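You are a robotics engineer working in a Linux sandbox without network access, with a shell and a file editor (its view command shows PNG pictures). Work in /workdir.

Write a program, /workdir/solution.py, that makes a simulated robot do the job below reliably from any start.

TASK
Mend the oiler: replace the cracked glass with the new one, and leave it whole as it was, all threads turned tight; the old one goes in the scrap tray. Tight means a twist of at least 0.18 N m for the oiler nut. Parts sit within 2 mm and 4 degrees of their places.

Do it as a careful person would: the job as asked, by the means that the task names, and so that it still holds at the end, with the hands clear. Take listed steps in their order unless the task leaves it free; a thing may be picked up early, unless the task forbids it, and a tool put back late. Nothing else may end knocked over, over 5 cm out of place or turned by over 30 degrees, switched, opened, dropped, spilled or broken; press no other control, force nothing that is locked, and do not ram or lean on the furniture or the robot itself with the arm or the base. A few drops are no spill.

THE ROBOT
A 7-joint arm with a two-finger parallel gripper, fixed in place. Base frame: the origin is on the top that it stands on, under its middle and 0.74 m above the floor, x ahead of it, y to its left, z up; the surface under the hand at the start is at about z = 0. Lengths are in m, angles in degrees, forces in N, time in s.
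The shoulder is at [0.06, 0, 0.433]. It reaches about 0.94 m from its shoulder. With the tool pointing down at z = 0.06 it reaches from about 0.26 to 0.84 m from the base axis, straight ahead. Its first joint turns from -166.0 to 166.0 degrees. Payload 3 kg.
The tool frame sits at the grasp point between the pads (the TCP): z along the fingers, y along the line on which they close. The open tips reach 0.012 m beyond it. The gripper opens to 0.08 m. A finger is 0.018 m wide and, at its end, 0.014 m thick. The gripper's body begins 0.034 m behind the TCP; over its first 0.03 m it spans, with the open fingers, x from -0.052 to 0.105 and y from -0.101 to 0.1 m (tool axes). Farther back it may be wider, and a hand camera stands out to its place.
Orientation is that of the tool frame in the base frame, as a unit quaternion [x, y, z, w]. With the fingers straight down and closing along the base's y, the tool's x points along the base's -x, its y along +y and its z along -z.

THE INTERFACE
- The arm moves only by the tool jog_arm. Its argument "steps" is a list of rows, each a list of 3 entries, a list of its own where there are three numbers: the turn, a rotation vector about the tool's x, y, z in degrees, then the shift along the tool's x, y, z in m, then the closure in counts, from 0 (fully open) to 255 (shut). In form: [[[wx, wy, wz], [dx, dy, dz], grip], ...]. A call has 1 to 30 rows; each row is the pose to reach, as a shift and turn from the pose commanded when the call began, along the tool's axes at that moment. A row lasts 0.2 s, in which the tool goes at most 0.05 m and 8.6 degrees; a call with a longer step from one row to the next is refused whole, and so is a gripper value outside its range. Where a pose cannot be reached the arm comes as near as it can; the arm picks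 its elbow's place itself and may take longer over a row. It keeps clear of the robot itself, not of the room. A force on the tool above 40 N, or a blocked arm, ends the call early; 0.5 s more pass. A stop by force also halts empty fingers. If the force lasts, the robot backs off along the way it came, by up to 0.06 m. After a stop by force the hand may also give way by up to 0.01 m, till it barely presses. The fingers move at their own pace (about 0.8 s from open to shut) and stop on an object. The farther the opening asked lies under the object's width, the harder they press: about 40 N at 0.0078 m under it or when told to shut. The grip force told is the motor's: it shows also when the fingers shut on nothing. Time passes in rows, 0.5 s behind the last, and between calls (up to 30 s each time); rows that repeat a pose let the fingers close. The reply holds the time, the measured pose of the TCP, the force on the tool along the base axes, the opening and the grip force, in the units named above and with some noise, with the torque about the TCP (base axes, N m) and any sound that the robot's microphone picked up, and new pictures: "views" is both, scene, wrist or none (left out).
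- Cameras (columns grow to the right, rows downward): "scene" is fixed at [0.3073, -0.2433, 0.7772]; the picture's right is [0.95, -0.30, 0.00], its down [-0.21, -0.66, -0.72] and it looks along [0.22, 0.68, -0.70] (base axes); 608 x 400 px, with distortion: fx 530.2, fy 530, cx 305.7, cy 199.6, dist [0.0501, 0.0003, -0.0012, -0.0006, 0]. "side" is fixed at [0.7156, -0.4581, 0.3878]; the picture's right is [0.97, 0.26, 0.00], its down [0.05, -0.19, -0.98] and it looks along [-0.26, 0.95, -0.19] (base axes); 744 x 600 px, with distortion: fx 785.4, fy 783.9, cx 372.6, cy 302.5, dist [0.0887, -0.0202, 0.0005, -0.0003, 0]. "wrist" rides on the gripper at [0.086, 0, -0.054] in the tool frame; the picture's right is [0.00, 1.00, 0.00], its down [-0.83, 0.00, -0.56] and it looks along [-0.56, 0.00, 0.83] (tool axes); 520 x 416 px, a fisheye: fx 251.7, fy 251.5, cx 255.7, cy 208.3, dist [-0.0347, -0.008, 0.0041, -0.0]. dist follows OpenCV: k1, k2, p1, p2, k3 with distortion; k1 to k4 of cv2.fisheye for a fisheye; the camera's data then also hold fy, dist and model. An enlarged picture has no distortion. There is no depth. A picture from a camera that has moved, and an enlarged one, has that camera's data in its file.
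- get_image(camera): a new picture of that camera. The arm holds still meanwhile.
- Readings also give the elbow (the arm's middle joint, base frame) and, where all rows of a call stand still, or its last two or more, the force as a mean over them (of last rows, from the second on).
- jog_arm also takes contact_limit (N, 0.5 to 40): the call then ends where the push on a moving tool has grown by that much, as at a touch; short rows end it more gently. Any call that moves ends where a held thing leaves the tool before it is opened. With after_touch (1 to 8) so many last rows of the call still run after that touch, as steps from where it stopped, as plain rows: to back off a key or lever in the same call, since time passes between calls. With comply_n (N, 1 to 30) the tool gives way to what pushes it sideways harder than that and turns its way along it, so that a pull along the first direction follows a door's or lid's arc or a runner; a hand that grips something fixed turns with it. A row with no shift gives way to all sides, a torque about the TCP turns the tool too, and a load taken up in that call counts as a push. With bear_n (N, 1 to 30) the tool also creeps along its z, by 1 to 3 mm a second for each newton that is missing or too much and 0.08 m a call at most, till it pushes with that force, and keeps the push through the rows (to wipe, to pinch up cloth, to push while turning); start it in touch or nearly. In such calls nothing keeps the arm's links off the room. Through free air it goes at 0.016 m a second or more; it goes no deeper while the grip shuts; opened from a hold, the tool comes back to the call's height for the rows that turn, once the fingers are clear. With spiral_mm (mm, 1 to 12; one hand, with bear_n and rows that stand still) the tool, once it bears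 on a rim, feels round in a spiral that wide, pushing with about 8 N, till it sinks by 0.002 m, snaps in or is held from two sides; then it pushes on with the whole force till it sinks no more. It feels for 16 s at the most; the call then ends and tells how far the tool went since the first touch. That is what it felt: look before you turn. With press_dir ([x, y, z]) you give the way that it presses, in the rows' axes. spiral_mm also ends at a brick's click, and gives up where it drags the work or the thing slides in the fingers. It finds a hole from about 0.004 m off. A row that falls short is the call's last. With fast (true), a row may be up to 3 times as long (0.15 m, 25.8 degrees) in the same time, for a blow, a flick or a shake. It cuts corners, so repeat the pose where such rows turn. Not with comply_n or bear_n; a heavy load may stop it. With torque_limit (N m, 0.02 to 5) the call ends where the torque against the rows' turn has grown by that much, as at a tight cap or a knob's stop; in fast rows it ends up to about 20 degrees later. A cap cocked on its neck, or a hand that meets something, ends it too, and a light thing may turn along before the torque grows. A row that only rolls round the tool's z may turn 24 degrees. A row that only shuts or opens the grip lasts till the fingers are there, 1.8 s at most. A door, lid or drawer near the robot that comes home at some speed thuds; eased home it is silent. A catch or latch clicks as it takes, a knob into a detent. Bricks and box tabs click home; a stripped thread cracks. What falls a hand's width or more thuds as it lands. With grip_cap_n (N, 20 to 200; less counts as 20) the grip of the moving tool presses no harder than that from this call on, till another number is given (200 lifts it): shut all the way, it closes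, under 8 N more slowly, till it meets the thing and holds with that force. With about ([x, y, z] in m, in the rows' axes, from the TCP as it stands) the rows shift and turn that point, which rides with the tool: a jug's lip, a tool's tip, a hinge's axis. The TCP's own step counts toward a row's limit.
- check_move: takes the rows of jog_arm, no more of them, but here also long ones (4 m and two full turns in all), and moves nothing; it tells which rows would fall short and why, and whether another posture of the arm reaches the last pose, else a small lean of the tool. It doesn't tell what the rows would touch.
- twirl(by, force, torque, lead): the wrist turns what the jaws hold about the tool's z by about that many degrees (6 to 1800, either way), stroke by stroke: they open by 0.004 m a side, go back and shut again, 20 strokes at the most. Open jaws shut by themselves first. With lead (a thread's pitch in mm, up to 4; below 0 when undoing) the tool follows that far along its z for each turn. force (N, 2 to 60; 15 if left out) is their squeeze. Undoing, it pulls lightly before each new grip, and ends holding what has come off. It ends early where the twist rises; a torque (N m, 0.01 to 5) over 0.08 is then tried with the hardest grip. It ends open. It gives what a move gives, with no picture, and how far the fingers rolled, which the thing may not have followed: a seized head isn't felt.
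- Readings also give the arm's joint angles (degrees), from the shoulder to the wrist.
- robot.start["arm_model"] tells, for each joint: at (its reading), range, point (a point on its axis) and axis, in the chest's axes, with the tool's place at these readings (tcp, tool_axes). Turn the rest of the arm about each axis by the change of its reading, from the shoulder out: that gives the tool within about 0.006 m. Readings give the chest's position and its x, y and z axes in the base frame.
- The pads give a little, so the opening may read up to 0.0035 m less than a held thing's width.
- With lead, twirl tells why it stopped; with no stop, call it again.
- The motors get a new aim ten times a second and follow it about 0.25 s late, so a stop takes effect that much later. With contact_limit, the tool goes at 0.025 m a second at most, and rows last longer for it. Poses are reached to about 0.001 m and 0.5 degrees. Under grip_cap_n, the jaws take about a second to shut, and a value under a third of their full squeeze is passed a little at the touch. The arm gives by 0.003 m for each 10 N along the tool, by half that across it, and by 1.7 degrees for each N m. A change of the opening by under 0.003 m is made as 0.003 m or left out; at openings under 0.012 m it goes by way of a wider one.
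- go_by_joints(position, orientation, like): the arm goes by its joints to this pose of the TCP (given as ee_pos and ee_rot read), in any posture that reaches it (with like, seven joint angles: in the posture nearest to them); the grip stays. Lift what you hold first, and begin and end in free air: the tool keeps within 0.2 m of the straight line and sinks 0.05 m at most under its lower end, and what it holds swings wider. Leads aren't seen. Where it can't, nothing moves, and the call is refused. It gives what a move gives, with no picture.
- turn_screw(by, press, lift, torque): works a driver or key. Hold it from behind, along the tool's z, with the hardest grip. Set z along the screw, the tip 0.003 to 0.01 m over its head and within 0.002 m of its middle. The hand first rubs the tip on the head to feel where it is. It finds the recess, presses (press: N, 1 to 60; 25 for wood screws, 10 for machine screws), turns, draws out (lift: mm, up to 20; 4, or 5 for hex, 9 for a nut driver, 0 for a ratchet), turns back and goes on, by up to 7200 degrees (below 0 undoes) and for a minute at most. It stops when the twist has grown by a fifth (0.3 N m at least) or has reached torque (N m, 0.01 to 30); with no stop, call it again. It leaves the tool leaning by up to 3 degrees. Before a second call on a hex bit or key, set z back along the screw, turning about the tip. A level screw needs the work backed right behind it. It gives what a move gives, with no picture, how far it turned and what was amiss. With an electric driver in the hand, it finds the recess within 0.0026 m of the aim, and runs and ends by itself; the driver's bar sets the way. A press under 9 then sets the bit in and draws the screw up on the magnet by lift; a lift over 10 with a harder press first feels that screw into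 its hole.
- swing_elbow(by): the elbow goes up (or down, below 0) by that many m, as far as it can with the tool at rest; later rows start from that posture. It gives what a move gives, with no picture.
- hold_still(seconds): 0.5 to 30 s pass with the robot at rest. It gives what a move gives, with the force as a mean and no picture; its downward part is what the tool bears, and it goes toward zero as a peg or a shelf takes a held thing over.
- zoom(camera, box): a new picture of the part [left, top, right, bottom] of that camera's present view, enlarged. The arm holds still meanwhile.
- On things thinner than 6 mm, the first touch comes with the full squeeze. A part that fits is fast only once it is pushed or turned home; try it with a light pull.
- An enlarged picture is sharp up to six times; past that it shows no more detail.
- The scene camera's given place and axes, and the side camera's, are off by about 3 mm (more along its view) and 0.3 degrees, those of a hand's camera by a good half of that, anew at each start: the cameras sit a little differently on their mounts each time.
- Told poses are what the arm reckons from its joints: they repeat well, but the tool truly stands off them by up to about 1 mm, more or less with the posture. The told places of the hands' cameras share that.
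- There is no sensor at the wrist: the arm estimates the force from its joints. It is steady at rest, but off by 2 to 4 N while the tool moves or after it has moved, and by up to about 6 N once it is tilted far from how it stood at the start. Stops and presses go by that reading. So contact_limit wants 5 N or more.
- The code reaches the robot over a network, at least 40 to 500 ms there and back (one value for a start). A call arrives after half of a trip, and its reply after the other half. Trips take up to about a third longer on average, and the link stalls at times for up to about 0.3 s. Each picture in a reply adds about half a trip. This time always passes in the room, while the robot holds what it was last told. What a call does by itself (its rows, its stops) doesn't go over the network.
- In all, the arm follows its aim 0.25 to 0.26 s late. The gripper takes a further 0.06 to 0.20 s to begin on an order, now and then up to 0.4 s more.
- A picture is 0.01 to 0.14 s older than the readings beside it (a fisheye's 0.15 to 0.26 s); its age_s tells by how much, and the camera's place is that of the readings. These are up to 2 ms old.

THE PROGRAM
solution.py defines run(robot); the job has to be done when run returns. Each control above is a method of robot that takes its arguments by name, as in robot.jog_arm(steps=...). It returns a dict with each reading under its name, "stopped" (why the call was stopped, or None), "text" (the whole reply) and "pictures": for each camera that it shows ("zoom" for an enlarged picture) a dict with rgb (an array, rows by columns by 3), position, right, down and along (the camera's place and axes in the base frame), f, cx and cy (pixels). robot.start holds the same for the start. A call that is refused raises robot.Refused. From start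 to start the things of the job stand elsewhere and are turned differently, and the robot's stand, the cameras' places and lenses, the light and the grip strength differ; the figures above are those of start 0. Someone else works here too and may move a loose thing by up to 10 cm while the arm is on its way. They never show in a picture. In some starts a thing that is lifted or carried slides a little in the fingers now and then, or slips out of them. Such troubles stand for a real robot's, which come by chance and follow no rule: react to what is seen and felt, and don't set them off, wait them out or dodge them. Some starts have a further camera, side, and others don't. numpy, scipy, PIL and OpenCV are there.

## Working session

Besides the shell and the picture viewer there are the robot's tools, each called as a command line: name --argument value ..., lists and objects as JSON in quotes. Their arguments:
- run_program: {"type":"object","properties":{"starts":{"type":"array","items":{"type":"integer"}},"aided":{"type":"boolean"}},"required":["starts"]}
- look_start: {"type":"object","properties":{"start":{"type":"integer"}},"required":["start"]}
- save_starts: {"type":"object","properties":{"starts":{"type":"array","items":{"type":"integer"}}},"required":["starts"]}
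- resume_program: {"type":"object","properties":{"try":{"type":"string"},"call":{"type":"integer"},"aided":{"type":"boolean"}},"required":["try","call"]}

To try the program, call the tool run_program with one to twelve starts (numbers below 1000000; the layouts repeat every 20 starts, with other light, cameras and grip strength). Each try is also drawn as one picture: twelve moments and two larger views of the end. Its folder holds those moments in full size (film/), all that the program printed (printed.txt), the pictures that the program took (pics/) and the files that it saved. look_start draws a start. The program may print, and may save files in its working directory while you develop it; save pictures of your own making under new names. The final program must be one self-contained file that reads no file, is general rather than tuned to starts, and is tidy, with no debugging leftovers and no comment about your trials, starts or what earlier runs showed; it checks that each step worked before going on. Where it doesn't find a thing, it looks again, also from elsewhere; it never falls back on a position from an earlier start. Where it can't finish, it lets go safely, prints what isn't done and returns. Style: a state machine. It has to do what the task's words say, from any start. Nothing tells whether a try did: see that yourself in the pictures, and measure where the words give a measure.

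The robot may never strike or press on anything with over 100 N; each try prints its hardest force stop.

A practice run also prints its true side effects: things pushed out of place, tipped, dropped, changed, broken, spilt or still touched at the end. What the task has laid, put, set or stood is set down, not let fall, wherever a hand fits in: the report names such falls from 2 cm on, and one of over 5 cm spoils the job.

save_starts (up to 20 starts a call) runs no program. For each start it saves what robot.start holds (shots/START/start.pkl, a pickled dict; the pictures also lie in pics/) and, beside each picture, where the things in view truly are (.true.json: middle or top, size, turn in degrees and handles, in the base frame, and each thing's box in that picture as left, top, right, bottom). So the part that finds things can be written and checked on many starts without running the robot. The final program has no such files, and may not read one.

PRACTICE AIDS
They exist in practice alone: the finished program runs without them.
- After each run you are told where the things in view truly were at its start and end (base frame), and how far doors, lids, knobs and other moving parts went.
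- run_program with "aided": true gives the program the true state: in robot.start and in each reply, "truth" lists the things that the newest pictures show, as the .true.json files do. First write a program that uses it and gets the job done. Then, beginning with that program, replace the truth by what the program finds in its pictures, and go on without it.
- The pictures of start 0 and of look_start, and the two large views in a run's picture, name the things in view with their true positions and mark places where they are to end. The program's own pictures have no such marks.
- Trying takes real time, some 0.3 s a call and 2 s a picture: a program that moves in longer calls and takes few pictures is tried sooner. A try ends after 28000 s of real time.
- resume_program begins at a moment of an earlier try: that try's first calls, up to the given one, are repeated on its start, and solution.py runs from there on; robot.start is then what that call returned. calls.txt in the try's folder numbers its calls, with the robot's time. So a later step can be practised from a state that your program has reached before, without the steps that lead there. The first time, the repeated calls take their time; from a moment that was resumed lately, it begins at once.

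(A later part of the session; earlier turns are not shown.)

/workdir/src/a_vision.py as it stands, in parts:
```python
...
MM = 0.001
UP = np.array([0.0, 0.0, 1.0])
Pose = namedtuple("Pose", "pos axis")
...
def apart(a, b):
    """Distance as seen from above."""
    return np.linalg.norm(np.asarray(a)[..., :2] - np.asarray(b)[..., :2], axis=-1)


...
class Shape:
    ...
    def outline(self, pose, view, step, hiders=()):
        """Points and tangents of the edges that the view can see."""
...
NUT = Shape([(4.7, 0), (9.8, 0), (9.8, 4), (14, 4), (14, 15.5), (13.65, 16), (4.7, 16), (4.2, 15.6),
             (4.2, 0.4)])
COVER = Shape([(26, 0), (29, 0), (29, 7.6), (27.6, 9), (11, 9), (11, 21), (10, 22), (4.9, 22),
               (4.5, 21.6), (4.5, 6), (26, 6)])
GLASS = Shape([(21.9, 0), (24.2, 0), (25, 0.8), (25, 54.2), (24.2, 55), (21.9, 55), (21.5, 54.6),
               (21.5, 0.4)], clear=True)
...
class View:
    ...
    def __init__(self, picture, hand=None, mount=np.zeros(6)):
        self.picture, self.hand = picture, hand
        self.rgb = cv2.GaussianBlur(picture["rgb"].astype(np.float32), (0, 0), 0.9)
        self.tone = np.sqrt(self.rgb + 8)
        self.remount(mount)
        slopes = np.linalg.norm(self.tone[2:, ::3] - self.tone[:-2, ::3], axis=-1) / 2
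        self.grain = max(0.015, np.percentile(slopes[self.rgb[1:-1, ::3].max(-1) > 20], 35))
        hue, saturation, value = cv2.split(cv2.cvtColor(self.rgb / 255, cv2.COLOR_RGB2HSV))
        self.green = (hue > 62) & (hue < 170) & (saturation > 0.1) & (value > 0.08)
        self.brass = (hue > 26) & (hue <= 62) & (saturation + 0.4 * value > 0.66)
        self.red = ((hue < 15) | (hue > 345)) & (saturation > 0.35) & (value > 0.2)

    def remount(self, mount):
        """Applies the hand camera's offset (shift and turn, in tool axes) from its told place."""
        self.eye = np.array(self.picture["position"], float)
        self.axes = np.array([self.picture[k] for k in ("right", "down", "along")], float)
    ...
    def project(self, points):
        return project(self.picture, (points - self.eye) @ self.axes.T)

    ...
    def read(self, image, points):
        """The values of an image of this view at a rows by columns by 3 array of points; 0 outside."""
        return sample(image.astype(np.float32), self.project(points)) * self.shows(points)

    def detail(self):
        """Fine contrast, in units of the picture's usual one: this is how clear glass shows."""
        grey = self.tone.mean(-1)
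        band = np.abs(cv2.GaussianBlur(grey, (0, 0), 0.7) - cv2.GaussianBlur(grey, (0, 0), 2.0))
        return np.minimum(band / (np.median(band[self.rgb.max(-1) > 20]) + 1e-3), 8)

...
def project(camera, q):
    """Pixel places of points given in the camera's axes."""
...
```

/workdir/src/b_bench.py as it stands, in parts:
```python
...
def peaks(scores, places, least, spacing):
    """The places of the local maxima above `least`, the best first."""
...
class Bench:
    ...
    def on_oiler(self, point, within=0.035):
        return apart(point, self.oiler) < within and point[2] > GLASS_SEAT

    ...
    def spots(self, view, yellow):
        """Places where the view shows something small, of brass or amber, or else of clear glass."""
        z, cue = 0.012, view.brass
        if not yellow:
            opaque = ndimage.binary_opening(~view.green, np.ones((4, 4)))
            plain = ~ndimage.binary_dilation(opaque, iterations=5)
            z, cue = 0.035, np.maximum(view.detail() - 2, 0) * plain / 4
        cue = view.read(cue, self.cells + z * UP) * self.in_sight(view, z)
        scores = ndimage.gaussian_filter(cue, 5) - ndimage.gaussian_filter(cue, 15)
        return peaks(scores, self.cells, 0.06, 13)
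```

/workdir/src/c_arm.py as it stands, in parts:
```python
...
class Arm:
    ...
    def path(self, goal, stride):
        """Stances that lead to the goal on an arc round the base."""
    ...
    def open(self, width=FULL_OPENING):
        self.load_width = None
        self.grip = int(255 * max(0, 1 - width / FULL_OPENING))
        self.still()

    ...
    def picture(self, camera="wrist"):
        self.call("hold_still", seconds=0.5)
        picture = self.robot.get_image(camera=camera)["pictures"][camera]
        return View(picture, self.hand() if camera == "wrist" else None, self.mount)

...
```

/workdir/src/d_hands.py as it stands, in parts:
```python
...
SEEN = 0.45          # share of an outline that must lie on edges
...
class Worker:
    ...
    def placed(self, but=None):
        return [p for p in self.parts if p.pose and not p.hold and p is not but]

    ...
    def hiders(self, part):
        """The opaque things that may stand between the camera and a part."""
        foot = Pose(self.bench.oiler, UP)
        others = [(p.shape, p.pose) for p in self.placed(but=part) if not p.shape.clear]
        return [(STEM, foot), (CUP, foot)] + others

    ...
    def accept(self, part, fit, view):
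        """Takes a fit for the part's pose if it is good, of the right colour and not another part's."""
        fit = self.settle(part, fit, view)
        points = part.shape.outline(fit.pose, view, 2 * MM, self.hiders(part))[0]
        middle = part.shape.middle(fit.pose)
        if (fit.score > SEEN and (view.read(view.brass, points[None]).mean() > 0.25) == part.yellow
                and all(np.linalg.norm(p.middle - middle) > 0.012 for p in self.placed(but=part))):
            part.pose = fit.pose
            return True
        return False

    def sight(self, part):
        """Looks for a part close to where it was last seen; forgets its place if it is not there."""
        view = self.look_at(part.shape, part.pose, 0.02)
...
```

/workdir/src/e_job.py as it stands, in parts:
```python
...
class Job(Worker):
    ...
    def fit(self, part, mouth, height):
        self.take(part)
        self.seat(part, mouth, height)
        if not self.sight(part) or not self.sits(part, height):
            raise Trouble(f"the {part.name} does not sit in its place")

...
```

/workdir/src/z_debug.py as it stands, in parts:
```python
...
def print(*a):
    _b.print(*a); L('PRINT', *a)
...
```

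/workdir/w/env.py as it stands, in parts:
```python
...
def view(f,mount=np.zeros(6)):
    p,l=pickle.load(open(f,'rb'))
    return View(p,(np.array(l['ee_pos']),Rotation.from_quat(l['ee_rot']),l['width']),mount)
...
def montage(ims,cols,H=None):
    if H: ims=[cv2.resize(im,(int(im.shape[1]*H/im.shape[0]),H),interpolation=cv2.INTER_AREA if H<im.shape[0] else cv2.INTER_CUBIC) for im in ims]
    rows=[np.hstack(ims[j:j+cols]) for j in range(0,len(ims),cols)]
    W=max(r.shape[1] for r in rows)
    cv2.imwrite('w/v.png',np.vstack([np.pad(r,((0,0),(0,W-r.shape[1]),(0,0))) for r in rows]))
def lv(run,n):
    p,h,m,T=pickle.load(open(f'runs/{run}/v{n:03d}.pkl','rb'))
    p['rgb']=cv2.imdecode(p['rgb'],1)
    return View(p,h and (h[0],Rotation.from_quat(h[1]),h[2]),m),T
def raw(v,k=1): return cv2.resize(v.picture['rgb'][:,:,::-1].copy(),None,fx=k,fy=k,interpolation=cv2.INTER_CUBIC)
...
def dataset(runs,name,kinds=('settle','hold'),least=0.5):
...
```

```bash
cd /workdir && cat src/e_job.py src/z_debug.py w/env.py w/build.sh w/lg.sh; ls runs | tail -30
```

```text
# ---------------------------------------------------------------- the job

THREAD_PITCH = 1.25      # mm
THREAD_START = 0.147     # height of the nut's foot when it is set on the thread
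TIGHT = 0.25             # N m, with a margin over the 0.18 asked for
TRIES = 10               # for each state


class State(Enum):
    FIND_OILER = "find the oiler"
    SURVEY = "measure the oiler and find the tray and the new glass"
    UNSCREW = "unscrew the nut"
    PARK_NUT = "lay the nut aside"
    PARK_COVER = "lay the cover aside"
    SCRAP = "put the cracked glass in the scrap tray"
    FIT_GLASS = "seat the new glass"
    FIT_COVER = "put the cover back"
    FIT_NUT = "set the nut on its thread"
    SCREW_DOWN = "screw the nut down"
    TIGHTEN = "turn the nut tight"
    INSPECT = "check the work"
    DONE = "done"


class Job(Worker):
    """The state machine: each state is a method that returns the next state or raises Trouble."""

    def run(self, state=State.FIND_OILER):
        tries, troubled = Counter(), False
        while state is not State.DONE and tries[state] < TRIES:
            tries[state] += 1
            try:
                if troubled:
                    self.clear_hand()
                troubled = False
                state = getattr(self, state.name.lower())()
            except (Trouble, self.arm.robot.Refused) as trouble:
                print(f"Trying to {state.value}: {trouble}.")
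                troubled = True
        self.withdraw()
        if state is State.DONE:
            print("The oiler is mended and the cracked glass is in the scrap tray.")
        else:
            left = list(State)[list(State).index(state):-1]
            print("Not done: " + "; ".join(s.value for s in left) + ".")

    def clear_hand(self):
        """Gets the hand empty and clear after a trouble."""
        arm, part = self.arm, self.load()
        if part and arm.load_width:
            self.put_aside(part)
            return
        if part:
            part.lose(arm.pos)
        arm.open(arm.width + 0.02)
        arm.move(arm.at_height(min(arm.pos[2] + HOVER, OVERVIEW)), 0.015)

    def withdraw(self):
        """Sets down what is still held, right where the hand is, and lifts the hand clear."""
        arm = self.arm
        if arm.load_width:
            arm.load_width = None
            arm.feel(arm.at_height(0.012))
        arm.open(arm.width + 0.02)
        arm.follow(arm.path(arm.at_height(OVERVIEW), 0.02))

    # -- states

    def find_oiler(self):
        arm = self.arm
        views = {camera: arm.picture(camera) for camera in arm.robot.start["pictures"]}
        for place in oiler_candidates(views.values())[:4]:
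            for camera in views:
                view = arm.look(at(place, 0.135), 0.08, camera)
                fit = view and search(HEAD, [Pose(place, UP)], [view], 0.04, (0.02, 0.002, 0.2))
                if fit and fit.score > SEEN:
                    self.bench = Bench(at(fit.pose.pos, 0))
                    return State.SURVEY
        middle = wrist_middle(arm.pos)
        arm.move(Stance(at(arm.pos, 0.42), middle + wrap(arm.yaw + 100 - middle) * 0.75, 0))
        raise Trouble("no picture shows it")

    def survey(self):
        arm, oiler = self.arm, self.bench.oiler
        turn = np.copysign(90, arm.yaw - wrist_middle(oiler))
        first, middle, last = wrist_middle(oiler) + np.array([turn, 0, -turn])
        arm.move(Stance(at(oiler, OVERVIEW), first, 0))
        overview, views, fits = arm.picture(), [], []
        for z, yaw in ((0.24, first), (0.185, first), (0.19, middle), (0.185, last), (0.24, last)):
            arm.move(Stance(at(oiler, z), yaw, 0))
            views.append(arm.look(at(oiler, 0.135), 0.05))
            fits.append(search(HEAD, [Pose(oiler, UP)], views[-1:], 0.02, (0.01, 0.003, 0.2)))
            if fits[-1].score < SEEN:
                arm.move(arm.at_height(OVERVIEW))
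                return State.FIND_OILER
            oiler = at(np.mean([fit.pose.pos for fit in fits], 0), 0)
        oiler, agreement = calibrate(views, fits, arm.mount)
        if agreement < SEEN:
            raise Trouble("the views of the oiler do not agree")
        self.bench = Bench(oiler)
        for part, height in ((self.nut, NUT_SEAT), (self.cover, COVER_SEAT), (self.old, GLASS_SEAT)):
            part.pose = Pose(at(oiler, height), UP)
        overview.remount(arm.mount)
        self.bench.note(overview)
        self.new.lose(oiler)
        self.find(self.new)
        if not self.bench.tray:
            self.find_tray()
        return State.UNSCREW

    def find_tray(self):
        for stance in self.vantage_points(self.bench.tray.pos if self.bench.tray else self.bench.oiler):
            self.travel(stance)
            if self.survey_table()[1]:
                return
        raise Trouble("the scrap tray is nowhere to be seen")

    def nut_stance(self, above=0.0):
        place = at(self.bench.oiler, self.nut.pose.pos[2] + self.nut.neck[0] + above)
        return Stance(place, wrist_middle(place), 0)

    def sight_nut(self):
        """Looks at the nut from just over the stem; tells whether it is on the stem."""
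        arm, nut = self.arm, self.nut
        if not nut.pose or not self.bench.on_oiler(nut.middle):
            return False
        arm.open(nut.neck[1] + 0.016)
        if apart(arm.pos, self.bench.oiler) > 0.005:
            self.travel(self.nut_stance(HOVER))
        arm.move(arm.at_height(self.nut_stance(0.03).pos[2]), 0.015)
        arm.move(self.nut_stance(0.03))
        return self.sight(nut) and self.sits(nut, nut.pose.pos[2])

    def unscrew(self):
        arm, nut = self.arm, self.nut
        if not self.sight_nut():
            return State.PARK_NUT
        arm.move_exactly(self.nut_stance())
        stopped = arm.call("twirl", by=-1080, force=40, lead=-THREAD_PITCH)
        if "come off" not in stopped:
            return State.UNSCREW
        arm.grip, arm.load_width = 255, arm.width
        self.note_hold(nut, Pose(arm.pos - nut.neck[0] * UP, UP))
        return State.PARK_NUT

    def parked(self, part):
        """Gets a part one step nearer to standing upright on the table, clear of oiler and tray."""
        if not part.hold:
            if not part.pose:
                self.find(part)
            if (lean(part.pose.axis) < 3 and part.pose.pos[2] < 0.002
                    and apart(part.middle, self.bench.oiler) > 0.1 and self.bench.in_tray(part.middle) < -0.04):
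                return True
            self.pick(part)
        self.put_aside(part)
        return False

    def park_nut(self):
        return State.PARK_COVER if self.parked(self.nut) else State.PARK_NUT

    def park_cover(self):
        return State.SCRAP if self.parked(self.cover) else State.PARK_COVER

    def scrap(self):
        old, bench = self.old, self.bench
        self.pick(old)
        for _ in range(3):
            place = bench.tray.pos
            stance = self.plan_release(old, place)
            self.travel(stance._replace(pos=stance.pos + 0.09 * UP))
            if not bench.find_tray(self.arm.picture()):
                self.find_tray()
            if apart(bench.tray.pos, place) < 0.012:
                self.set_down(old, stance)
                if self.sight(old) and bench.in_tray(old.middle) > 0.025:
                    return State.FIT_GLASS
                break
        raise Trouble("it is not in the tray")

    def sits(self, part, height):
        return (apart(part.middle, self.bench.oiler) < 0.002 and abs(part.pose.pos[2] - height) < 0.002
                and lean(part.pose.axis) < 3)

    def fit(self, part, mouth, height):
        self.take(part)
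        self.seat(part, mouth, height)
        if not self.sight(part) or not self.sits(part, height):
            raise Trouble(f"the {part.name} does not sit in its place")

    def fit_glass(self):
        self.fit(self.new, CUP.height, GLASS_SEAT)
        return State.FIT_COVER

    def fit_cover(self):
        self.fit(self.cover, STEM.height, COVER_SEAT)
        return State.FIT_NUT

    def fit_nut(self):
        self.fit(self.nut, STEM.height, THREAD_START)
        return State.SCREW_DOWN

    def screw_down(self):
        arm = self.arm
        if not self.sight_nut():
            return State.FIT_NUT
        arm.move_exactly(self.nut_stance())
        stopped = arm.call("twirl", by=1080, force=20, lead=THREAD_PITCH, torque=TIGHT)
        return State.TIGHTEN if stopped else State.SCREW_DOWN

    def tighten(self):
        """Leans on the nut with the full grip and measures the twist, as its fall when the fingers open."""
        arm = self.arm
        if not self.sight_nut() or not self.sits(self.nut, NUT_SEAT):
            return State.SCREW_DOWN
        arm.move_exactly(self.nut_stance())
        arm.close(200)
        slack = arm.twist
        for _ in range(12):
            arm.move(Stance(arm.pos, arm.yaw - 3, 0))
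            if arm.twist - slack > TIGHT + 0.1:
                break
        held = arm.twist
        arm.open(arm.width + 0.016)
        print("twist", slack, held, arm.twist, _)
        if held - arm.twist < TIGHT - 0.05:
            return State.TIGHTEN
        return State.INSPECT

    def inspect(self):
        return State.DONE


def run(robot):
    Job(robot).run()


# ---- dev hooks
import time as _time, pickle as _pk, builtins as _b
_log = open('log.txt', 'w', buffering=1)
_S = {'t': 0, 'truth': {}, 'n': 0, 'calls': 0}
def L(*a): _b.print('%6.1f' % _S['t'], *a, file=_log)
def _f(v, k=1000): return '[' + ' '.join('%.1f' % (x * k) for x in v) + ']'
_NAMES = {'nut': 'oiler nut', 'cover': 'oiler cover', 'cracked glass': 'cracked glass', 'new glass': 'glass'}
class _R:
    def __init__(s, r): s.r = r; s.start = r.start; s.Refused = r.Refused
    def __getattr__(s, n):
        def f(**k):
            o = getattr(s.r, n)(**k); _S['calls'] += 1
            if o.get('t'): _S['t'] = o['t']
            if 'truth' in o: _S['truth'] = {t['name']: t for t in o['truth'] if 'centre' in t}
            if n == 'check_move':
                if 'fall short' in o['text']: L('   check', o['text'][:110])
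            elif 'ee_pos' in o and (o['stopped'] or n == 'twirl' or 'contact_limit' in k or 'grip_cap_n' in k or 'bear_n' in k or 'torque_limit' in k or 'sound' in o):
                L('   #%d' % _S['calls'], n, {a: b for a, b in k.items() if a != 'steps'}, _f(o['ee_pos']), 'w %.1f' % (o['width'] * 1e3), 'F', o['force'], 'g', o['finger_force'], 'tz', o['ft_torque'][2], o.get('sound', ''), (o['stopped'] or '')[:90])
            return o
        return f
def _truth(part, pose):
    t = _S['truth'].get(_NAMES[part.name])
    if not t or pose is None: return ''
    return 'ERR ' + _f(part.shape.middle(pose) - t['centre']) + ' true tilt %s' % t.get('tilt')
def _yel(s, part, r, view):
    p = part.shape.outline(r.pose, view, 2 * MM, s.hiders(part))[0]
    return view.read(view.brass, p[None]).mean() if len(p) else -1
def _state(s):
    d = dict(arm={k: v for k, v in vars(s.arm).items() if k != 'robot'}, bench=s.bench and {k: (tuple(v) if isinstance(v, Pose) else v) for k, v in vars(s.bench).items() if k != 'cells'},
             parts=[(p.pose and tuple(p.pose), p.hold and tuple(p.hold), p.lost_at) for p in s.parts], pictures=s.arm.robot.start['pictures'])
    d['arm'] = {k: d['arm'][k] for k in ('grip', 'load_width', 'mount', 'lens_place', 'lens_axes')}
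    d['pictures'] = {k: {**p, 'rgb': np.zeros(p['rgb'].shape[:2] + (0,))} for k, p in d['pictures'].items()}
    _pk.dump(d, open('state%03d.pkl' % _S['calls'], 'wb'))
def restore(robot, path):
    d = _pk.load(open(path, 'rb')); r = _R(robot)
    r.start = {**robot.hold_still(seconds=0.5), 'pictures': d['pictures']}
    j = Job(r); vars(j.arm).update(d['arm'])
    j.bench = Bench(d['bench']['oiler']); vars(j.bench).update(d['bench']); j.bench.tray = j.bench.tray and Pose(*j.bench.tray)
    for p, (a, b, c) in zip(j.parts, d['parts']): p.pose, p.hold, p.lost_at = a and Pose(*a), b and Pose(*b), c
    return j
_look0, _pic0 = Arm.look, Arm.picture
def _keep(v, arm):
    if v is not None:
        _S['n'] += 1; _S['view'] = v
        p = dict(v.picture); p['rgb'] = cv2.imencode('.png', p['rgb'])[1]
        _pk.dump((p, v.hand and (v.hand[0], v.hand[1].as_quat(), v.hand[2]), arm.mount.copy(), _S['truth']), open('v%03d.pkl' % _S['n'], 'wb'))
    return v
Arm.look = lambda s, *a, **k: _keep(_look0(s, *a, **k), s)
Arm.picture = lambda s, *a, **k: _keep(_pic0(s, *a, **k), s)
def _wrap(cls, name, after=None, before=None):
    f0 = getattr(cls, name)
    def f(s, *a, **k):
        if before: before(s, *a, **k)
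        r = f0(s, *a, **k)
        if after: after(s, r, *a, **k)
        return r
    setattr(cls, name, f)
_wrap(Worker, 'settle', lambda s, r, part, fit, view: L('  v%03d settle' % _S['n'], part.name, 'score %.2f ev %.0f' % (r.score, r.evidence), _f(r.pose.pos), 'lean %.1f' % lean(r.pose.axis), 'y %.2f' % _yel(s, part, r, view), _truth(part, r.pose)))
_wrap(Worker, 'check_hold', lambda s, r, part: L('  v%03d hold' % _S['n'], part.name, _f(part.hold.pos), 'pitch %.1f' % np.degrees(np.arctan2(part.hold.axis[0], -part.hold.axis[2])), 'at', _f(s.held_pose(part).pos), 'score %.2f' % rate(part.shape, s.held_pose(part), [_S['view']], s.hiders(part)).score, _truth(part, s.held_pose(part))))
_wrap(Worker, 'pick', lambda s, r, part: L(' picked', part.name, _f(part.hold.pos)))
_wrap(Worker, 'best_stance', lambda s, r, *a: L('  stance', _f(r.pos), 'yaw %.0f (%.0f) tilt %.0f' % (r.yaw, r.yaw - wrist_middle(r.pos), r.tilt)))
_wrap(Worker, 'find', before=lambda s, part: L(' find', part.name, _f(part.lost_at)))
_wrap(Bench, 'find_tray', lambda s, r, v: L('  v%03d tray' % _S['n'], r, s.tray and _f(s.tray.pos)))
_wrap(Job, 'survey', lambda s, r: L(' oiler', _f(s.bench.oiler), 'mount', _f(s.arm.mount[:3]), _f(s.arm.mount[3:], 57.3), s.nut.pose and _truth(s.nut, s.nut.pose)))
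for _s in list(State)[:-1]:
    _wrap(Job, _s.name.lower(), before=lambda s, _s=_s: (L('STATE', _s.name, '#%d' % _S['calls'], 'cpu %.0f' % _time.process_time()), _state(s)))
def print(*a):
    _b.print(*a); L('PRINT', *a)
def run(robot):
    Job(_R(robot)).run()
import sys,pickle,time,glob,json,os
os.chdir('/workdir')
for f in sorted(glob.glob('src/[a-y]_*.py')): exec(compile(open(f).read(),f,'exec'))
np.set_printoptions(precision=2,suppress=True,linewidth=170)
def view(f,mount=np.zeros(6)):
    p,l=pickle.load(open(f,'rb'))
    return View(p,(np.array(l['ee_pos']),Rotation.from_quat(l['ee_rot']),l['width']),mount)
def draw(v,shape,pose,hiders=(),k=1,im=None):
    if im is None: im=cv2.resize(v.picture['rgb'][:,:,::-1].copy(),None,fx=k,fy=k,interpolation=cv2.INTER_CUBIC)
    for u in v.project(shape.outline(pose,v,1.5*MM,hiders)[0]): cv2.circle(im,tuple(np.round((u+0.5)*k-0.5).astype(int).tolist()),0 if k<2 else 1,(255,0,255),-1)
    return im
def start_truth(s):
    T={}
    for f in glob.glob(f'shots/{s}/pics/*.true.json'):
        for t in json.load(open(f))['things']: T[t['name']]=t
    return T
def montage(ims,cols,H=None):
    if H: ims=[cv2.resize(im,(int(im.shape[1]*H/im.shape[0]),H),interpolation=cv2.INTER_AREA if H<im.shape[0] else cv2.INTER_CUBIC) for im in ims]
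    rows=[np.hstack(ims[j:j+cols]) for j in range(0,len(ims),cols)]
    W=max(r.shape[1] for r in rows)
    cv2.imwrite('w/v.png',np.vstack([np.pad(r,((0,0),(0,W-r.shape[1]),(0,0))) for r in rows]))
def lv(run,n):
    p,h,m,T=pickle.load(open(f'runs/{run}/v{n:03d}.pkl','rb'))
    p['rgb']=cv2.imdecode(p['rgb'],1)
    return View(p,h and (h[0],Rotation.from_quat(h[1]),h[2]),m),T
def raw(v,k=1): return cv2.resize(v.picture['rgb'][:,:,::-1].copy(),None,fx=k,fy=k,interpolation=cv2.INTER_CUBIC)
import re
def dataset(runs,name,kinds=('settle','hold'),least=0.5):
    out={}
    for r in runs:
        for l in open(f'runs/{r}/log.txt'):
            m=re.search(r'v(\d+) (settle|hold) '+name+r' .*',l)
            if not m or m.group(2) not in kinds: continue
            if float(re.search(r'score ([\d.]+)',l).group(1))<least: continue
            if m.group(2)=='settle' and float(re.search(r'lean ([\d.]+)',l).group(1))>2: continue
            p=re.search(r'ev -?\d+ \[(.*?)\]' if m.group(2)=='settle' else r' at \[(.*?)\]',l).group(1)
            out[r,int(m.group(1))]=(m.group(2),np.array(p.split(),float)*MM)
    return [(k,kind,p,*lv(*k)) for k,(kind,p) in out.items()]
cd /workdir
if [ "$1" = final ]; then cat src/[a-y]_*.py > solution.py; else cat src/[a-y]_*.py src/z_debug.py $1 > solution.py; fi
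python3 -m py_compile solution.py && wc -l solution.py
# lg.sh RUN FROMSTATE N
sed -n "/STATE $2/,\$p" /workdir/runs/$1/log.txt | sed 's/stopped in row \([0-9]*\): the force on the tool changed.*/TOUCH \1/; s/jog_arm //; s/true tilt/tt/' | cut -c1-160 | head -${3:-40}
014_start5
014_start6
014_start7
014_start8
014_start9
015_start0
015_start1
015_start10
015_start12
015_start13
015_start16
015_start17
015_start19
015_start3
015_start4
015_start6
015_start9
016_start0
017_start1
018_start1
019_start1
019_start4
020_start0
020_start12
020_start13
020_start18
020_start5
020_start7
021_start13
021_start7
```

View /workdir/start0/pics/000_side.png

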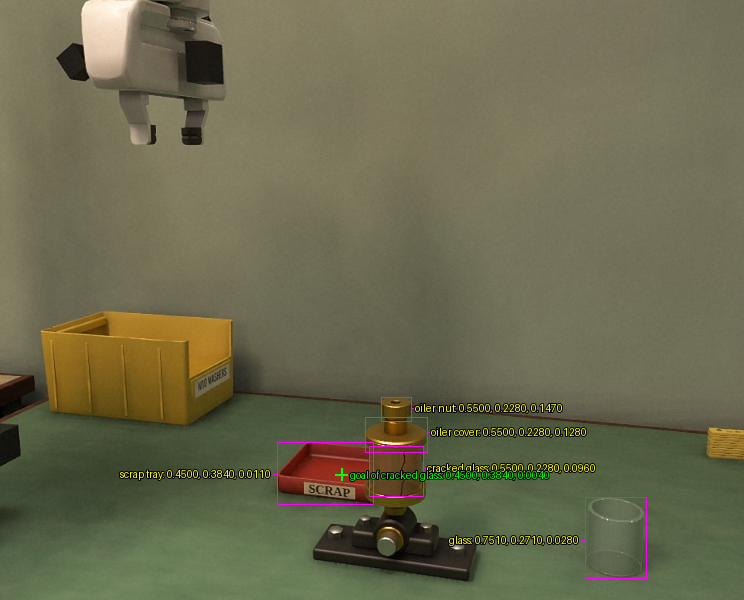

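```bash
cd /workdir && sh w/lg.sh 021_start7 SURVEY 120 | grep -v '#' | cut -c1-150; ls runs/021_start7 | head -5; nproc
```

```text
  24.9   v010 tray True [663.8 301.2 4.0]
  24.9  find new glass [479.0 227.1 0.0]
  29.2   v011 tray False [663.8 301.2 4.0]
  30.7   v012 settle new glass score 0.63 ev 349 [537.8 359.5 -0.1] lean 0.0 y 0.00 ERR [-0.2 -0.5 -0.6] tt 0
  30.7  oiler [479.0 227.1 0.0] mount [2.6 -1.3 -1.1] [0.1 0.2 0.1] ERR [0.0 -0.9 0.0] tt 0
  42.8   v013 settle nut score 0.77 ev 116 [479.1 227.1 139.4] lean 0.0 y 0.90 ERR [0.1 -0.9 0.4] tt 0
 127.2   v014 settle nut score 0.81 ev 125 [479.0 227.0 142.4] lean 0.0 y 0.93 ERR [-0.1 -1.0 0.4] tt 0
 205.6   v015 settle nut score 0.80 ev 123 [478.9 227.1 145.8] lean 0.0 y 0.90 ERR [-0.2 -0.9 0.8] tt 0
 230.7   stance [380.0 326.1 14.5] yaw 173 (83) tilt 0
 238.0   v016 tray False [663.8 301.2 4.0]
 247.0   v017 settle nut score 0.86 ev 137 [381.2 326.3 -0.0] lean 0.0 y 0.78 ERR [-0.8 -0.7 -0.0] tt 0
 247.0   stance [479.0 227.1 139.0] yaw 173 (100) tilt 0
 254.4   v018 settle cover score 0.79 ev 266 [478.8 227.1 116.7] lean 0.0 y 0.71 ERR [-0.2 -0.9 -0.3] tt 0
 262.2  picked cover [-0.1 0.0 21.4]
 262.2   stance [578.0 128.1 21.4] yaw 143 (84) tilt 0
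 268.4   v019 tray True [670.3 299.9 4.0]
 277.6   v020 settle cover score 0.82 ev 301 [578.7 128.1 -0.1] lean 0.0 y 0.76 ERR [-0.3 -0.9 -0.1] tt 0
 277.6   stance [479.0 227.1 121.0] yaw 99 (25) tilt 0
 286.2   v021 settle cracked glass score 0.58 ev 265 [478.8 227.2 67.7] lean 0.1 y 0.60 ERR [-0.2 -0.8 -0.8] tt 0
 294.2  picked cracked glass [1.3 0.0 53.4]
 294.2   stance [670.1 300.8 57.4] yaw 99 (27) tilt -0
 301.8   v022 tray True [672.0 300.0 4.0]
 310.6   v023 settle cracked glass score 0.60 ev 316 [670.8 299.7 3.8] lean 0.1 y 0.11 ERR [-0.2 -1.3 -0.7] tt 0
 310.6 PRINT Trying to put the cracked glass in the scrap tray: it is not in the tray.
 314.3  find cracked glass [671.0 299.8 30.8]
 319.9   v024 tray True [672.1 303.5 4.0]
 321.4   v025 settle cracked glass score 0.65 ev 365 [671.6 299.8 4.0] lean 0.0 y 0.07 ERR [0.6 -1.2 -0.5] tt 0
 332.3   v026 tray True [667.3 302.9 4.0]
 333.8   v027 settle cracked glass score 0.32 ev 26 [978.3 255.7 15.0] lean 58.3 y 0.56 ERR [285.7 -36.4 -2.5] tt 0
 339.2   v028 settle cracked glass score 0.61 ev 323 [670.6 299.9 3.9] lean 0.1 y 0.01 ERR [-0.4 -1.1 -0.6] tt 0
 345.9   v029 tray True [667.4 302.4 4.0]
 347.4   v030 settle cracked glass score 0.38 ev 82 [971.1 266.6 25.4] lean 90.7 y 0.80 ERR [299.2 -6.9 -7.0] tt 0
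 352.9   v031 settle cracked glass score 0.61 ev 324 [670.3 299.9 3.9] lean 0.1 y 0.01 ERR [-0.7 -1.1 -0.6] tt 0
 364.0   v032 tray True [671.3 302.7 4.0]
 365.4   v033 settle cracked glass score 0.65 ev 372 [671.0 299.7 3.9] lean 0.0 y 0.00 ERR [-0.0 -1.3 -0.6] tt 0
 372.8   v034 tray False [671.3 302.7 4.0]
 374.3   v035 settle cracked glass score 0.39 ev 91 [276.3 556.2 29.4] lean 93.0 y 0.01 ERR [-375.3 274.7 -4.1] tt 0
 379.6   v036 settle cracked glass score 0.35 ev 56 [307.6 691.0 33.1] lean 91.8 y 0.04 ERR [-382.2 370.0 0.2] tt 0
 391.5   v037 tray True [664.4 303.9 4.0]
 393.0   v038 settle cracked glass score 0.64 ev 363 [463.5 741.1 28.5] lean 43.5 y 0.06 ERR [-194.0 453.4 16.5] tt 0
 396.8   v039 settle cracked glass score 0.59 ev 308 [670.7 299.8 4.0] lean 0.1 y 0.08 ERR [-0.3 -1.2 -0.5] tt 0
 404.4   v040 tray True [658.3 299.2 4.0]
 405.8   v041 settle cracked glass score 0.72 ev 443 [335.8 628.8 14.8] lean 46.8 y 0.06 ERR [-320.7 341.6 1.6] tt 0
 409.6   v042 settle cracked glass score 0.58 ev 296 [670.2 299.3 3.9] lean 0.1 y 0.09 ERR [-0.7 -1.7 -0.6] tt 0
 420.8   v043 tray False [658.3 299.2 4.0]
 422.2   v044 settle cracked glass score 0.36 ev 65 [46.9 329.7 28.7] lean 61.5 y 0.14 ERR [-641.8 12.3 9.9] tt 0
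 427.8   v045 settle cracked glass score 0.31 ev 9 [107.6 419.9 15.0] lean 71.9 y 0.09 ERR [-583.1 101.7 -8.4] tt 0
 433.4   v046 settle cracked glass score 0.35 ev 55 [171.3 547.3 25.9] lean 91.8 y 0.04 ERR [-518.7 226.4 -7.0] tt 0
 442.2   v047 tray True [669.8 299.9 4.0]
 443.6   v048 settle cracked glass score 0.70 ev 145 [473.6 -267.0 22.7] lean 71.7 y 0.34 ERR [-176.8 -584.1 -0.6] tt 0
 443.6 PRINT Trying to put the cracked glass in the scrap tray: there is no room for the hand at the cracked glass.
 448.7 PRINT Trying to put the cracked glass in the scrap tray: there is no room for the hand at the cracked glass.
 450.6 PRINT Trying to put the cracked glass in the scrap tray: there is no room for the hand at the cracked glass.
 452.5 PRINT Trying to put the cracked glass in the scrap tray: there is no room for the hand at the cracked glass.
 454.4 PRINT Trying to put the cracked glass in the scrap tray: there is no room for the hand at the cracked glass.
 456.3 PRINT Trying to put the cracked glass in the scrap tray: there is no room for the hand at the cracked glass.
 458.2 PRINT Trying to put the cracked glass in the scrap tray: there is no room for the hand at the cracked glass.
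 460.1 PRINT Trying to put the cracked glass in the scrap tray: there is no room for the hand at the cracked glass.
 461.9 PRINT Trying to put the cracked glass in the scrap tray: there is no room for the hand at the cracked glass.
 463.8 PRINT Not done: put the cracked glass in the scrap tray; seat the new glass; put the cover back; set the nut on its thread; screw the nut down;
calls.txt
film
film.png
log.txt
pics
2
```

```bash
cd /workdir && cat > w/t3.py <<'E'
exec(open('/workdir/w/env.py').read())
ims=[]
for n in (12,21,23,25,27,35,38,41,48):
    v,T=lv('021_start7',n); ims.append(raw(v))
montage(ims,3,330)
E
python3 w/t3.py
```

```text
(no output)
```

View /workdir/w/v.png

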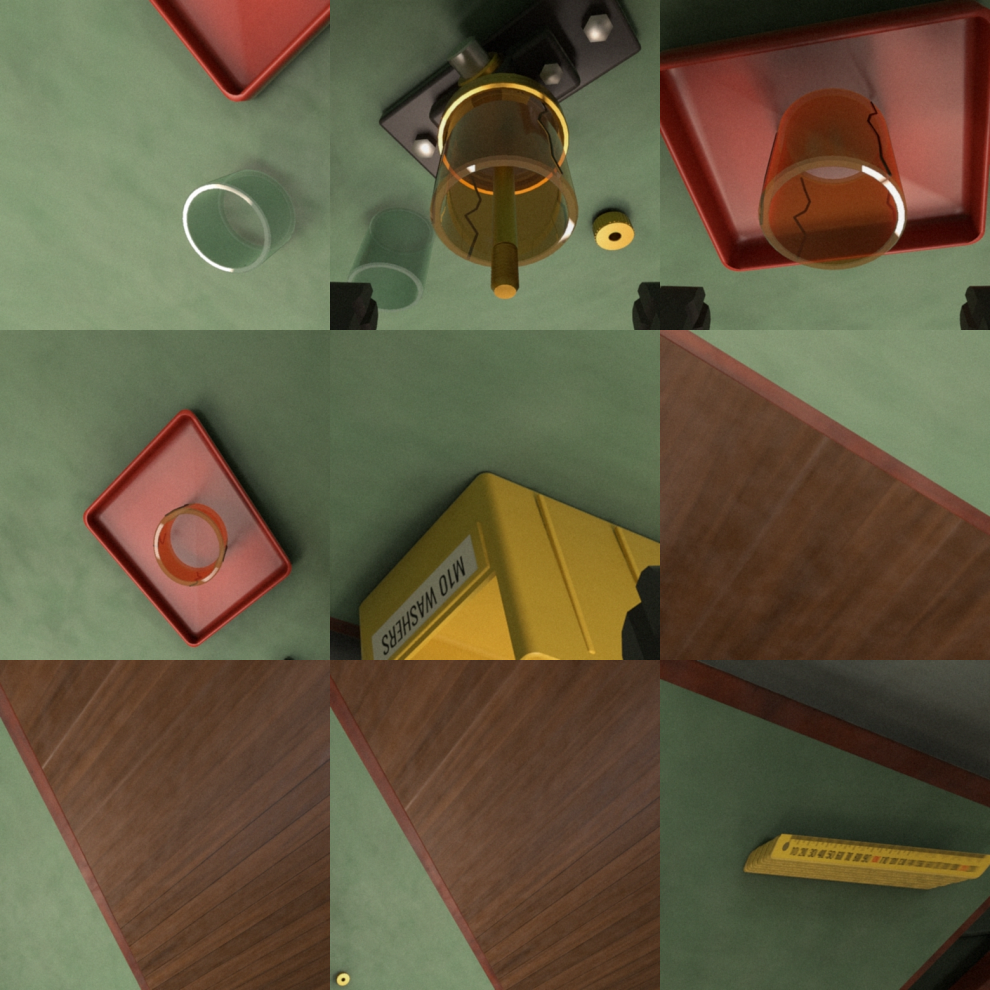

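```bash
cd /workdir && cat > w/t3.py <<'E'
exec(open('/workdir/w/env.py').read())
runs=[os.path.basename(r) for r in sorted(glob.glob('runs/019_*')+glob.glob('runs/020_*')+glob.glob('runs/021_*'))]
import collections
R=collections.defaultdict(list)
for name,shape in (('nut',NUT),('cover',COVER),('cracked glass',GLASS),('new glass',GLASS)):
    for k,kind,p,v,T in dataset(runs,name,('settle',)):
        pose=Pose(p,UP)
        pts=shape.outline(pose,v,2*MM)[0]
        if len(pts)<10: continue
        r,g,b=np.moveaxis(v.rgb,-1,0)
        ratio=(b+2)/(g+2)
        hull=np.zeros(r.shape,np.uint8)
        cv2.fillConvexPoly(hull,cv2.convexHull(v.project(pts).astype(np.int32)),1)
        scale=v.picture['f']/np.linalg.norm(p-v.eye)
        d=ndimage.distance_transform_edt(hull==0)/scale
        band=(d>0.002)&(d<0.008)
        where='oiler' if p[2]>0.05 else 'tray' if p[2]>0.0025 else 'table'
        tab=np.median(ratio[v.green]) if v.green.any() else 0
        R[name,where].append((np.median(v.read(ratio,pts[None])),np.median(ratio[hull>0]),np.median(ratio[band]),tab,v.brass[hull>0].mean(),v.brass[band].mean()))
for k,x in R.items():
    x=np.array(x); print(k,len(x)); print('  min',x.min(0)); print('  med',np.median(x,0)); print('  max',x.max(0))
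E
python3 w/t3.py
```

```text
('nut', 'oiler') 60
  min [0.29 0.25 0.64 0.69 0.48 0.19]
  med [0.35 0.32 0.73 0.74 0.95 0.37]
  max [0.58 0.7  0.77 0.76 0.99 0.45]
('nut', 'table') 16
  min [0.31 0.26 0.67 0.68 0.82 0.  ]
  med [0.34 0.3  0.71 0.72 0.98 0.  ]
  max [0.44 0.55 0.73 0.74 1.   0.  ]
('cover', 'oiler') 16
  min [0.33 0.26 0.7  0.71 0.98 0.06]
  med [0.35 0.3  0.73 0.74 0.98 0.12]
  max [0.38 0.36 0.75 0.76 0.99 0.2 ]
('cover', 'table') 20
  min [0.32 0.24 0.68 0.7  0.7  0.  ]
  med [0.36 0.33 0.71 0.72 0.98 0.  ]
  max [0.57 0.68 0.75 0.74 0.99 0.  ]
('cracked glass', 'oiler') 10
  min [0.51 0.44 0.7  0.72 0.68 0.2 ]
  med [0.56 0.48 0.74 0.74 0.79 0.23]
  max [0.59 0.54 0.76 0.76 0.89 0.35]
('cracked glass', 'tray') 21
  min [0.56 0.41 0.68 0.71 0.   0.  ]
  med [0.61 0.52 0.85 0.75 0.07 0.  ]
  max [0.69 0.87 0.92 0.76 0.25 0.  ]
('new glass', 'table') 19
  min [0.74 0.7  0.69 0.7  0.   0.  ]
  med [0.78 0.75 0.73 0.74 0.   0.  ]
  max [0.81 0.79 0.78 0.77 0.   0.01]
('new glass', 'oiler') 9
  min [0.7  0.67 0.69 0.72 0.16 0.19]
  med [0.76 0.75 0.73 0.74 0.2  0.21]
  max [0.78 0.79 0.76 0.75 0.24 0.3 ]
('new glass', 'tray') 1
  min [0.74 0.74 0.69 0.69 0.   0.  ]
  med [0.74 0.74 0.69 0.69 0.   0.  ]
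  max [0.74 0.74 0.69 0.69 0.   0.  ]
```

```bash
cd /workdir && python3 - <<'E'
import re
def sub(f,a,b):
    s=open(f).read(); assert s.count(a)==1,(f,a,s.count(a)); open(f,'w').write(s.replace(a,b))
sub('src/a_vision.py','''        self.red = ((hue < 15) | (hue > 345)) & (saturation > 0.35) & (value > 0.2)
''','''        self.red = ((hue < 15) | (hue > 345)) & (saturation > 0.35) & (value > 0.2)
        blueness = (self.rgb[..., 2] + 2) / (self.rgb[..., 1] + 2)
        usual = np.median(blueness[self.green] if self.green.mean() > 0.02 else blueness)
        self.yellow = self.brass | (blueness < 0.82 * usual) & (value > 0.12)
''')
sub('src/a_vision.py','''    def detail(self):''','''    def yellow_shares(self, outline):
        """How much of an outline, and how much of a band round it, is brass or amber."""
        uv = self.project(outline)
        outside = cv2.fillConvexPoly(np.ones(self.yellow.shape, np.uint8), cv2.convexHull(uv.astype(np.int32)), 0)
        gap = cv2.distanceTransform(outside, cv2.DIST_L2, 3) * np.linalg.norm(outline[0] - self.eye)
        band = np.abs(gap / self.picture["f"] - 5 * MM) < 3 * MM
        return self.read(self.yellow, outline[None]).mean(), (self.yellow & band).sum() / (band.sum() + 1)

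    def detail(self):''')
sub('src/b_bench.py','''        z, cue = 0.012, view.brass
''','''        z, cue = 0.012, view.yellow
''')
sub('src/b_bench.py','''        return peaks(scores, self.cells, 0.06, 13)''','''        on_table = ndimage.gaussian_filter(view.read(view.green | view.red, self.cells), 15) > 0.4
        in_reach = np.abs(apart(self.cells, UP) - 0.55) < 0.32
        return peaks(scores * on_table * in_reach, self.cells, 0.06, 13)''')
sub('src/d_hands.py','''        points = part.shape.outline(fit.pose, view, 2 * MM, self.hiders(part))[0]
        middle = part.shape.middle(fit.pose)
        if (fit.score > SEEN and (view.read(view.brass, points[None]).mean() > 0.25) == part.yellow
                and all(np.linalg.norm(p.middle - middle) > 0.012 for p in self.placed(but=part))):
            part.pose = fit.pose
            return True
        return False
''','''        middle = part.shape.middle(fit.pose)
        if fit.score < SEEN or any(np.linalg.norm(p.middle - middle) < 0.012 for p in self.placed(but=part)):
            return False
        own, around = view.yellow_shares(part.shape.outline(fit.pose, view, 2 * MM, self.hiders(part))[0])
        if not self.bench.on_oiler(middle, 0.07) and ((own > 0.25) != part.yellow or around > 0.3):
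            return False
        part.pose = fit.pose
        return True
''')
sub('src/z_debug.py',"return view.read(view.brass, p[None]).mean() if len(p) else -1","return view.yellow_shares(p) if len(p) else (-1, -1)")
sub('src/z_debug.py',"'y %.2f' %","'y %.2f/%.2f' %")
E
cat > w/t3.py <<'E'
exec(open('/workdir/w/env.py').read())
runs=[os.path.basename(r) for r in sorted(glob.glob('runs/019_*')+glob.glob('runs/020_*')+glob.glob('runs/021_*'))]
import collections
R=collections.defaultdict(list)
for name,shape in (('nut',NUT),('cover',COVER),('cracked glass',GLASS),('new glass',GLASS)):
    for k,kind,p,v,T in dataset(runs,name,('settle',)):
        pts=shape.outline(Pose(p,UP),v,2*MM)[0]
        where='oiler' if p[2]>0.05 else 'tray' if p[2]>0.0025 else 'table'
        R[name,where].append(v.yellow_shares(pts))
for k,x in R.items():
    x=np.array(x); print(k,len(x),'min',x.min(0),'med',np.median(x,0),'max',x.max(0))
for n in (27,48,38,41):
    v,T=lv('021_start7',n); print(n,v.yellow.mean())
E
python3 w/t3.py
```

```text
('nut', 'oiler') 60 min [0.71 0.22] med [0.96 0.37] max [0.99 0.51]
('nut', 'table') 16 min [0.88 0.  ] med [0.95 0.  ] max [0.99 0.01]
('cover', 'oiler') 16 min [0.81 0.1 ] med [0.94 0.15] max [0.97 0.25]
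('cover', 'table') 20 min [0.75 0.  ] med [0.92 0.  ] max [0.98 0.01]
('cracked glass', 'oiler') 10 min [0.72 0.21] med [0.78 0.24] max [0.84 0.35]
('cracked glass', 'tray') 21 min [0.34 0.  ] med [0.57 0.03] max [0.68 0.1 ]
('new glass', 'table') 19 min [0. 0.] med [0. 0.] max [0.   0.02]
('new glass', 'oiler') 9 min [0.23 0.21] med [0.27 0.28] max [0.37 0.32]
('new glass', 'tray') 1 min [0. 0.] med [0. 0.] max [0. 0.]
27 0.3303328402366864
48 0.09237795857988165
38 0.05304363905325444
41 0.05091715976331361
```

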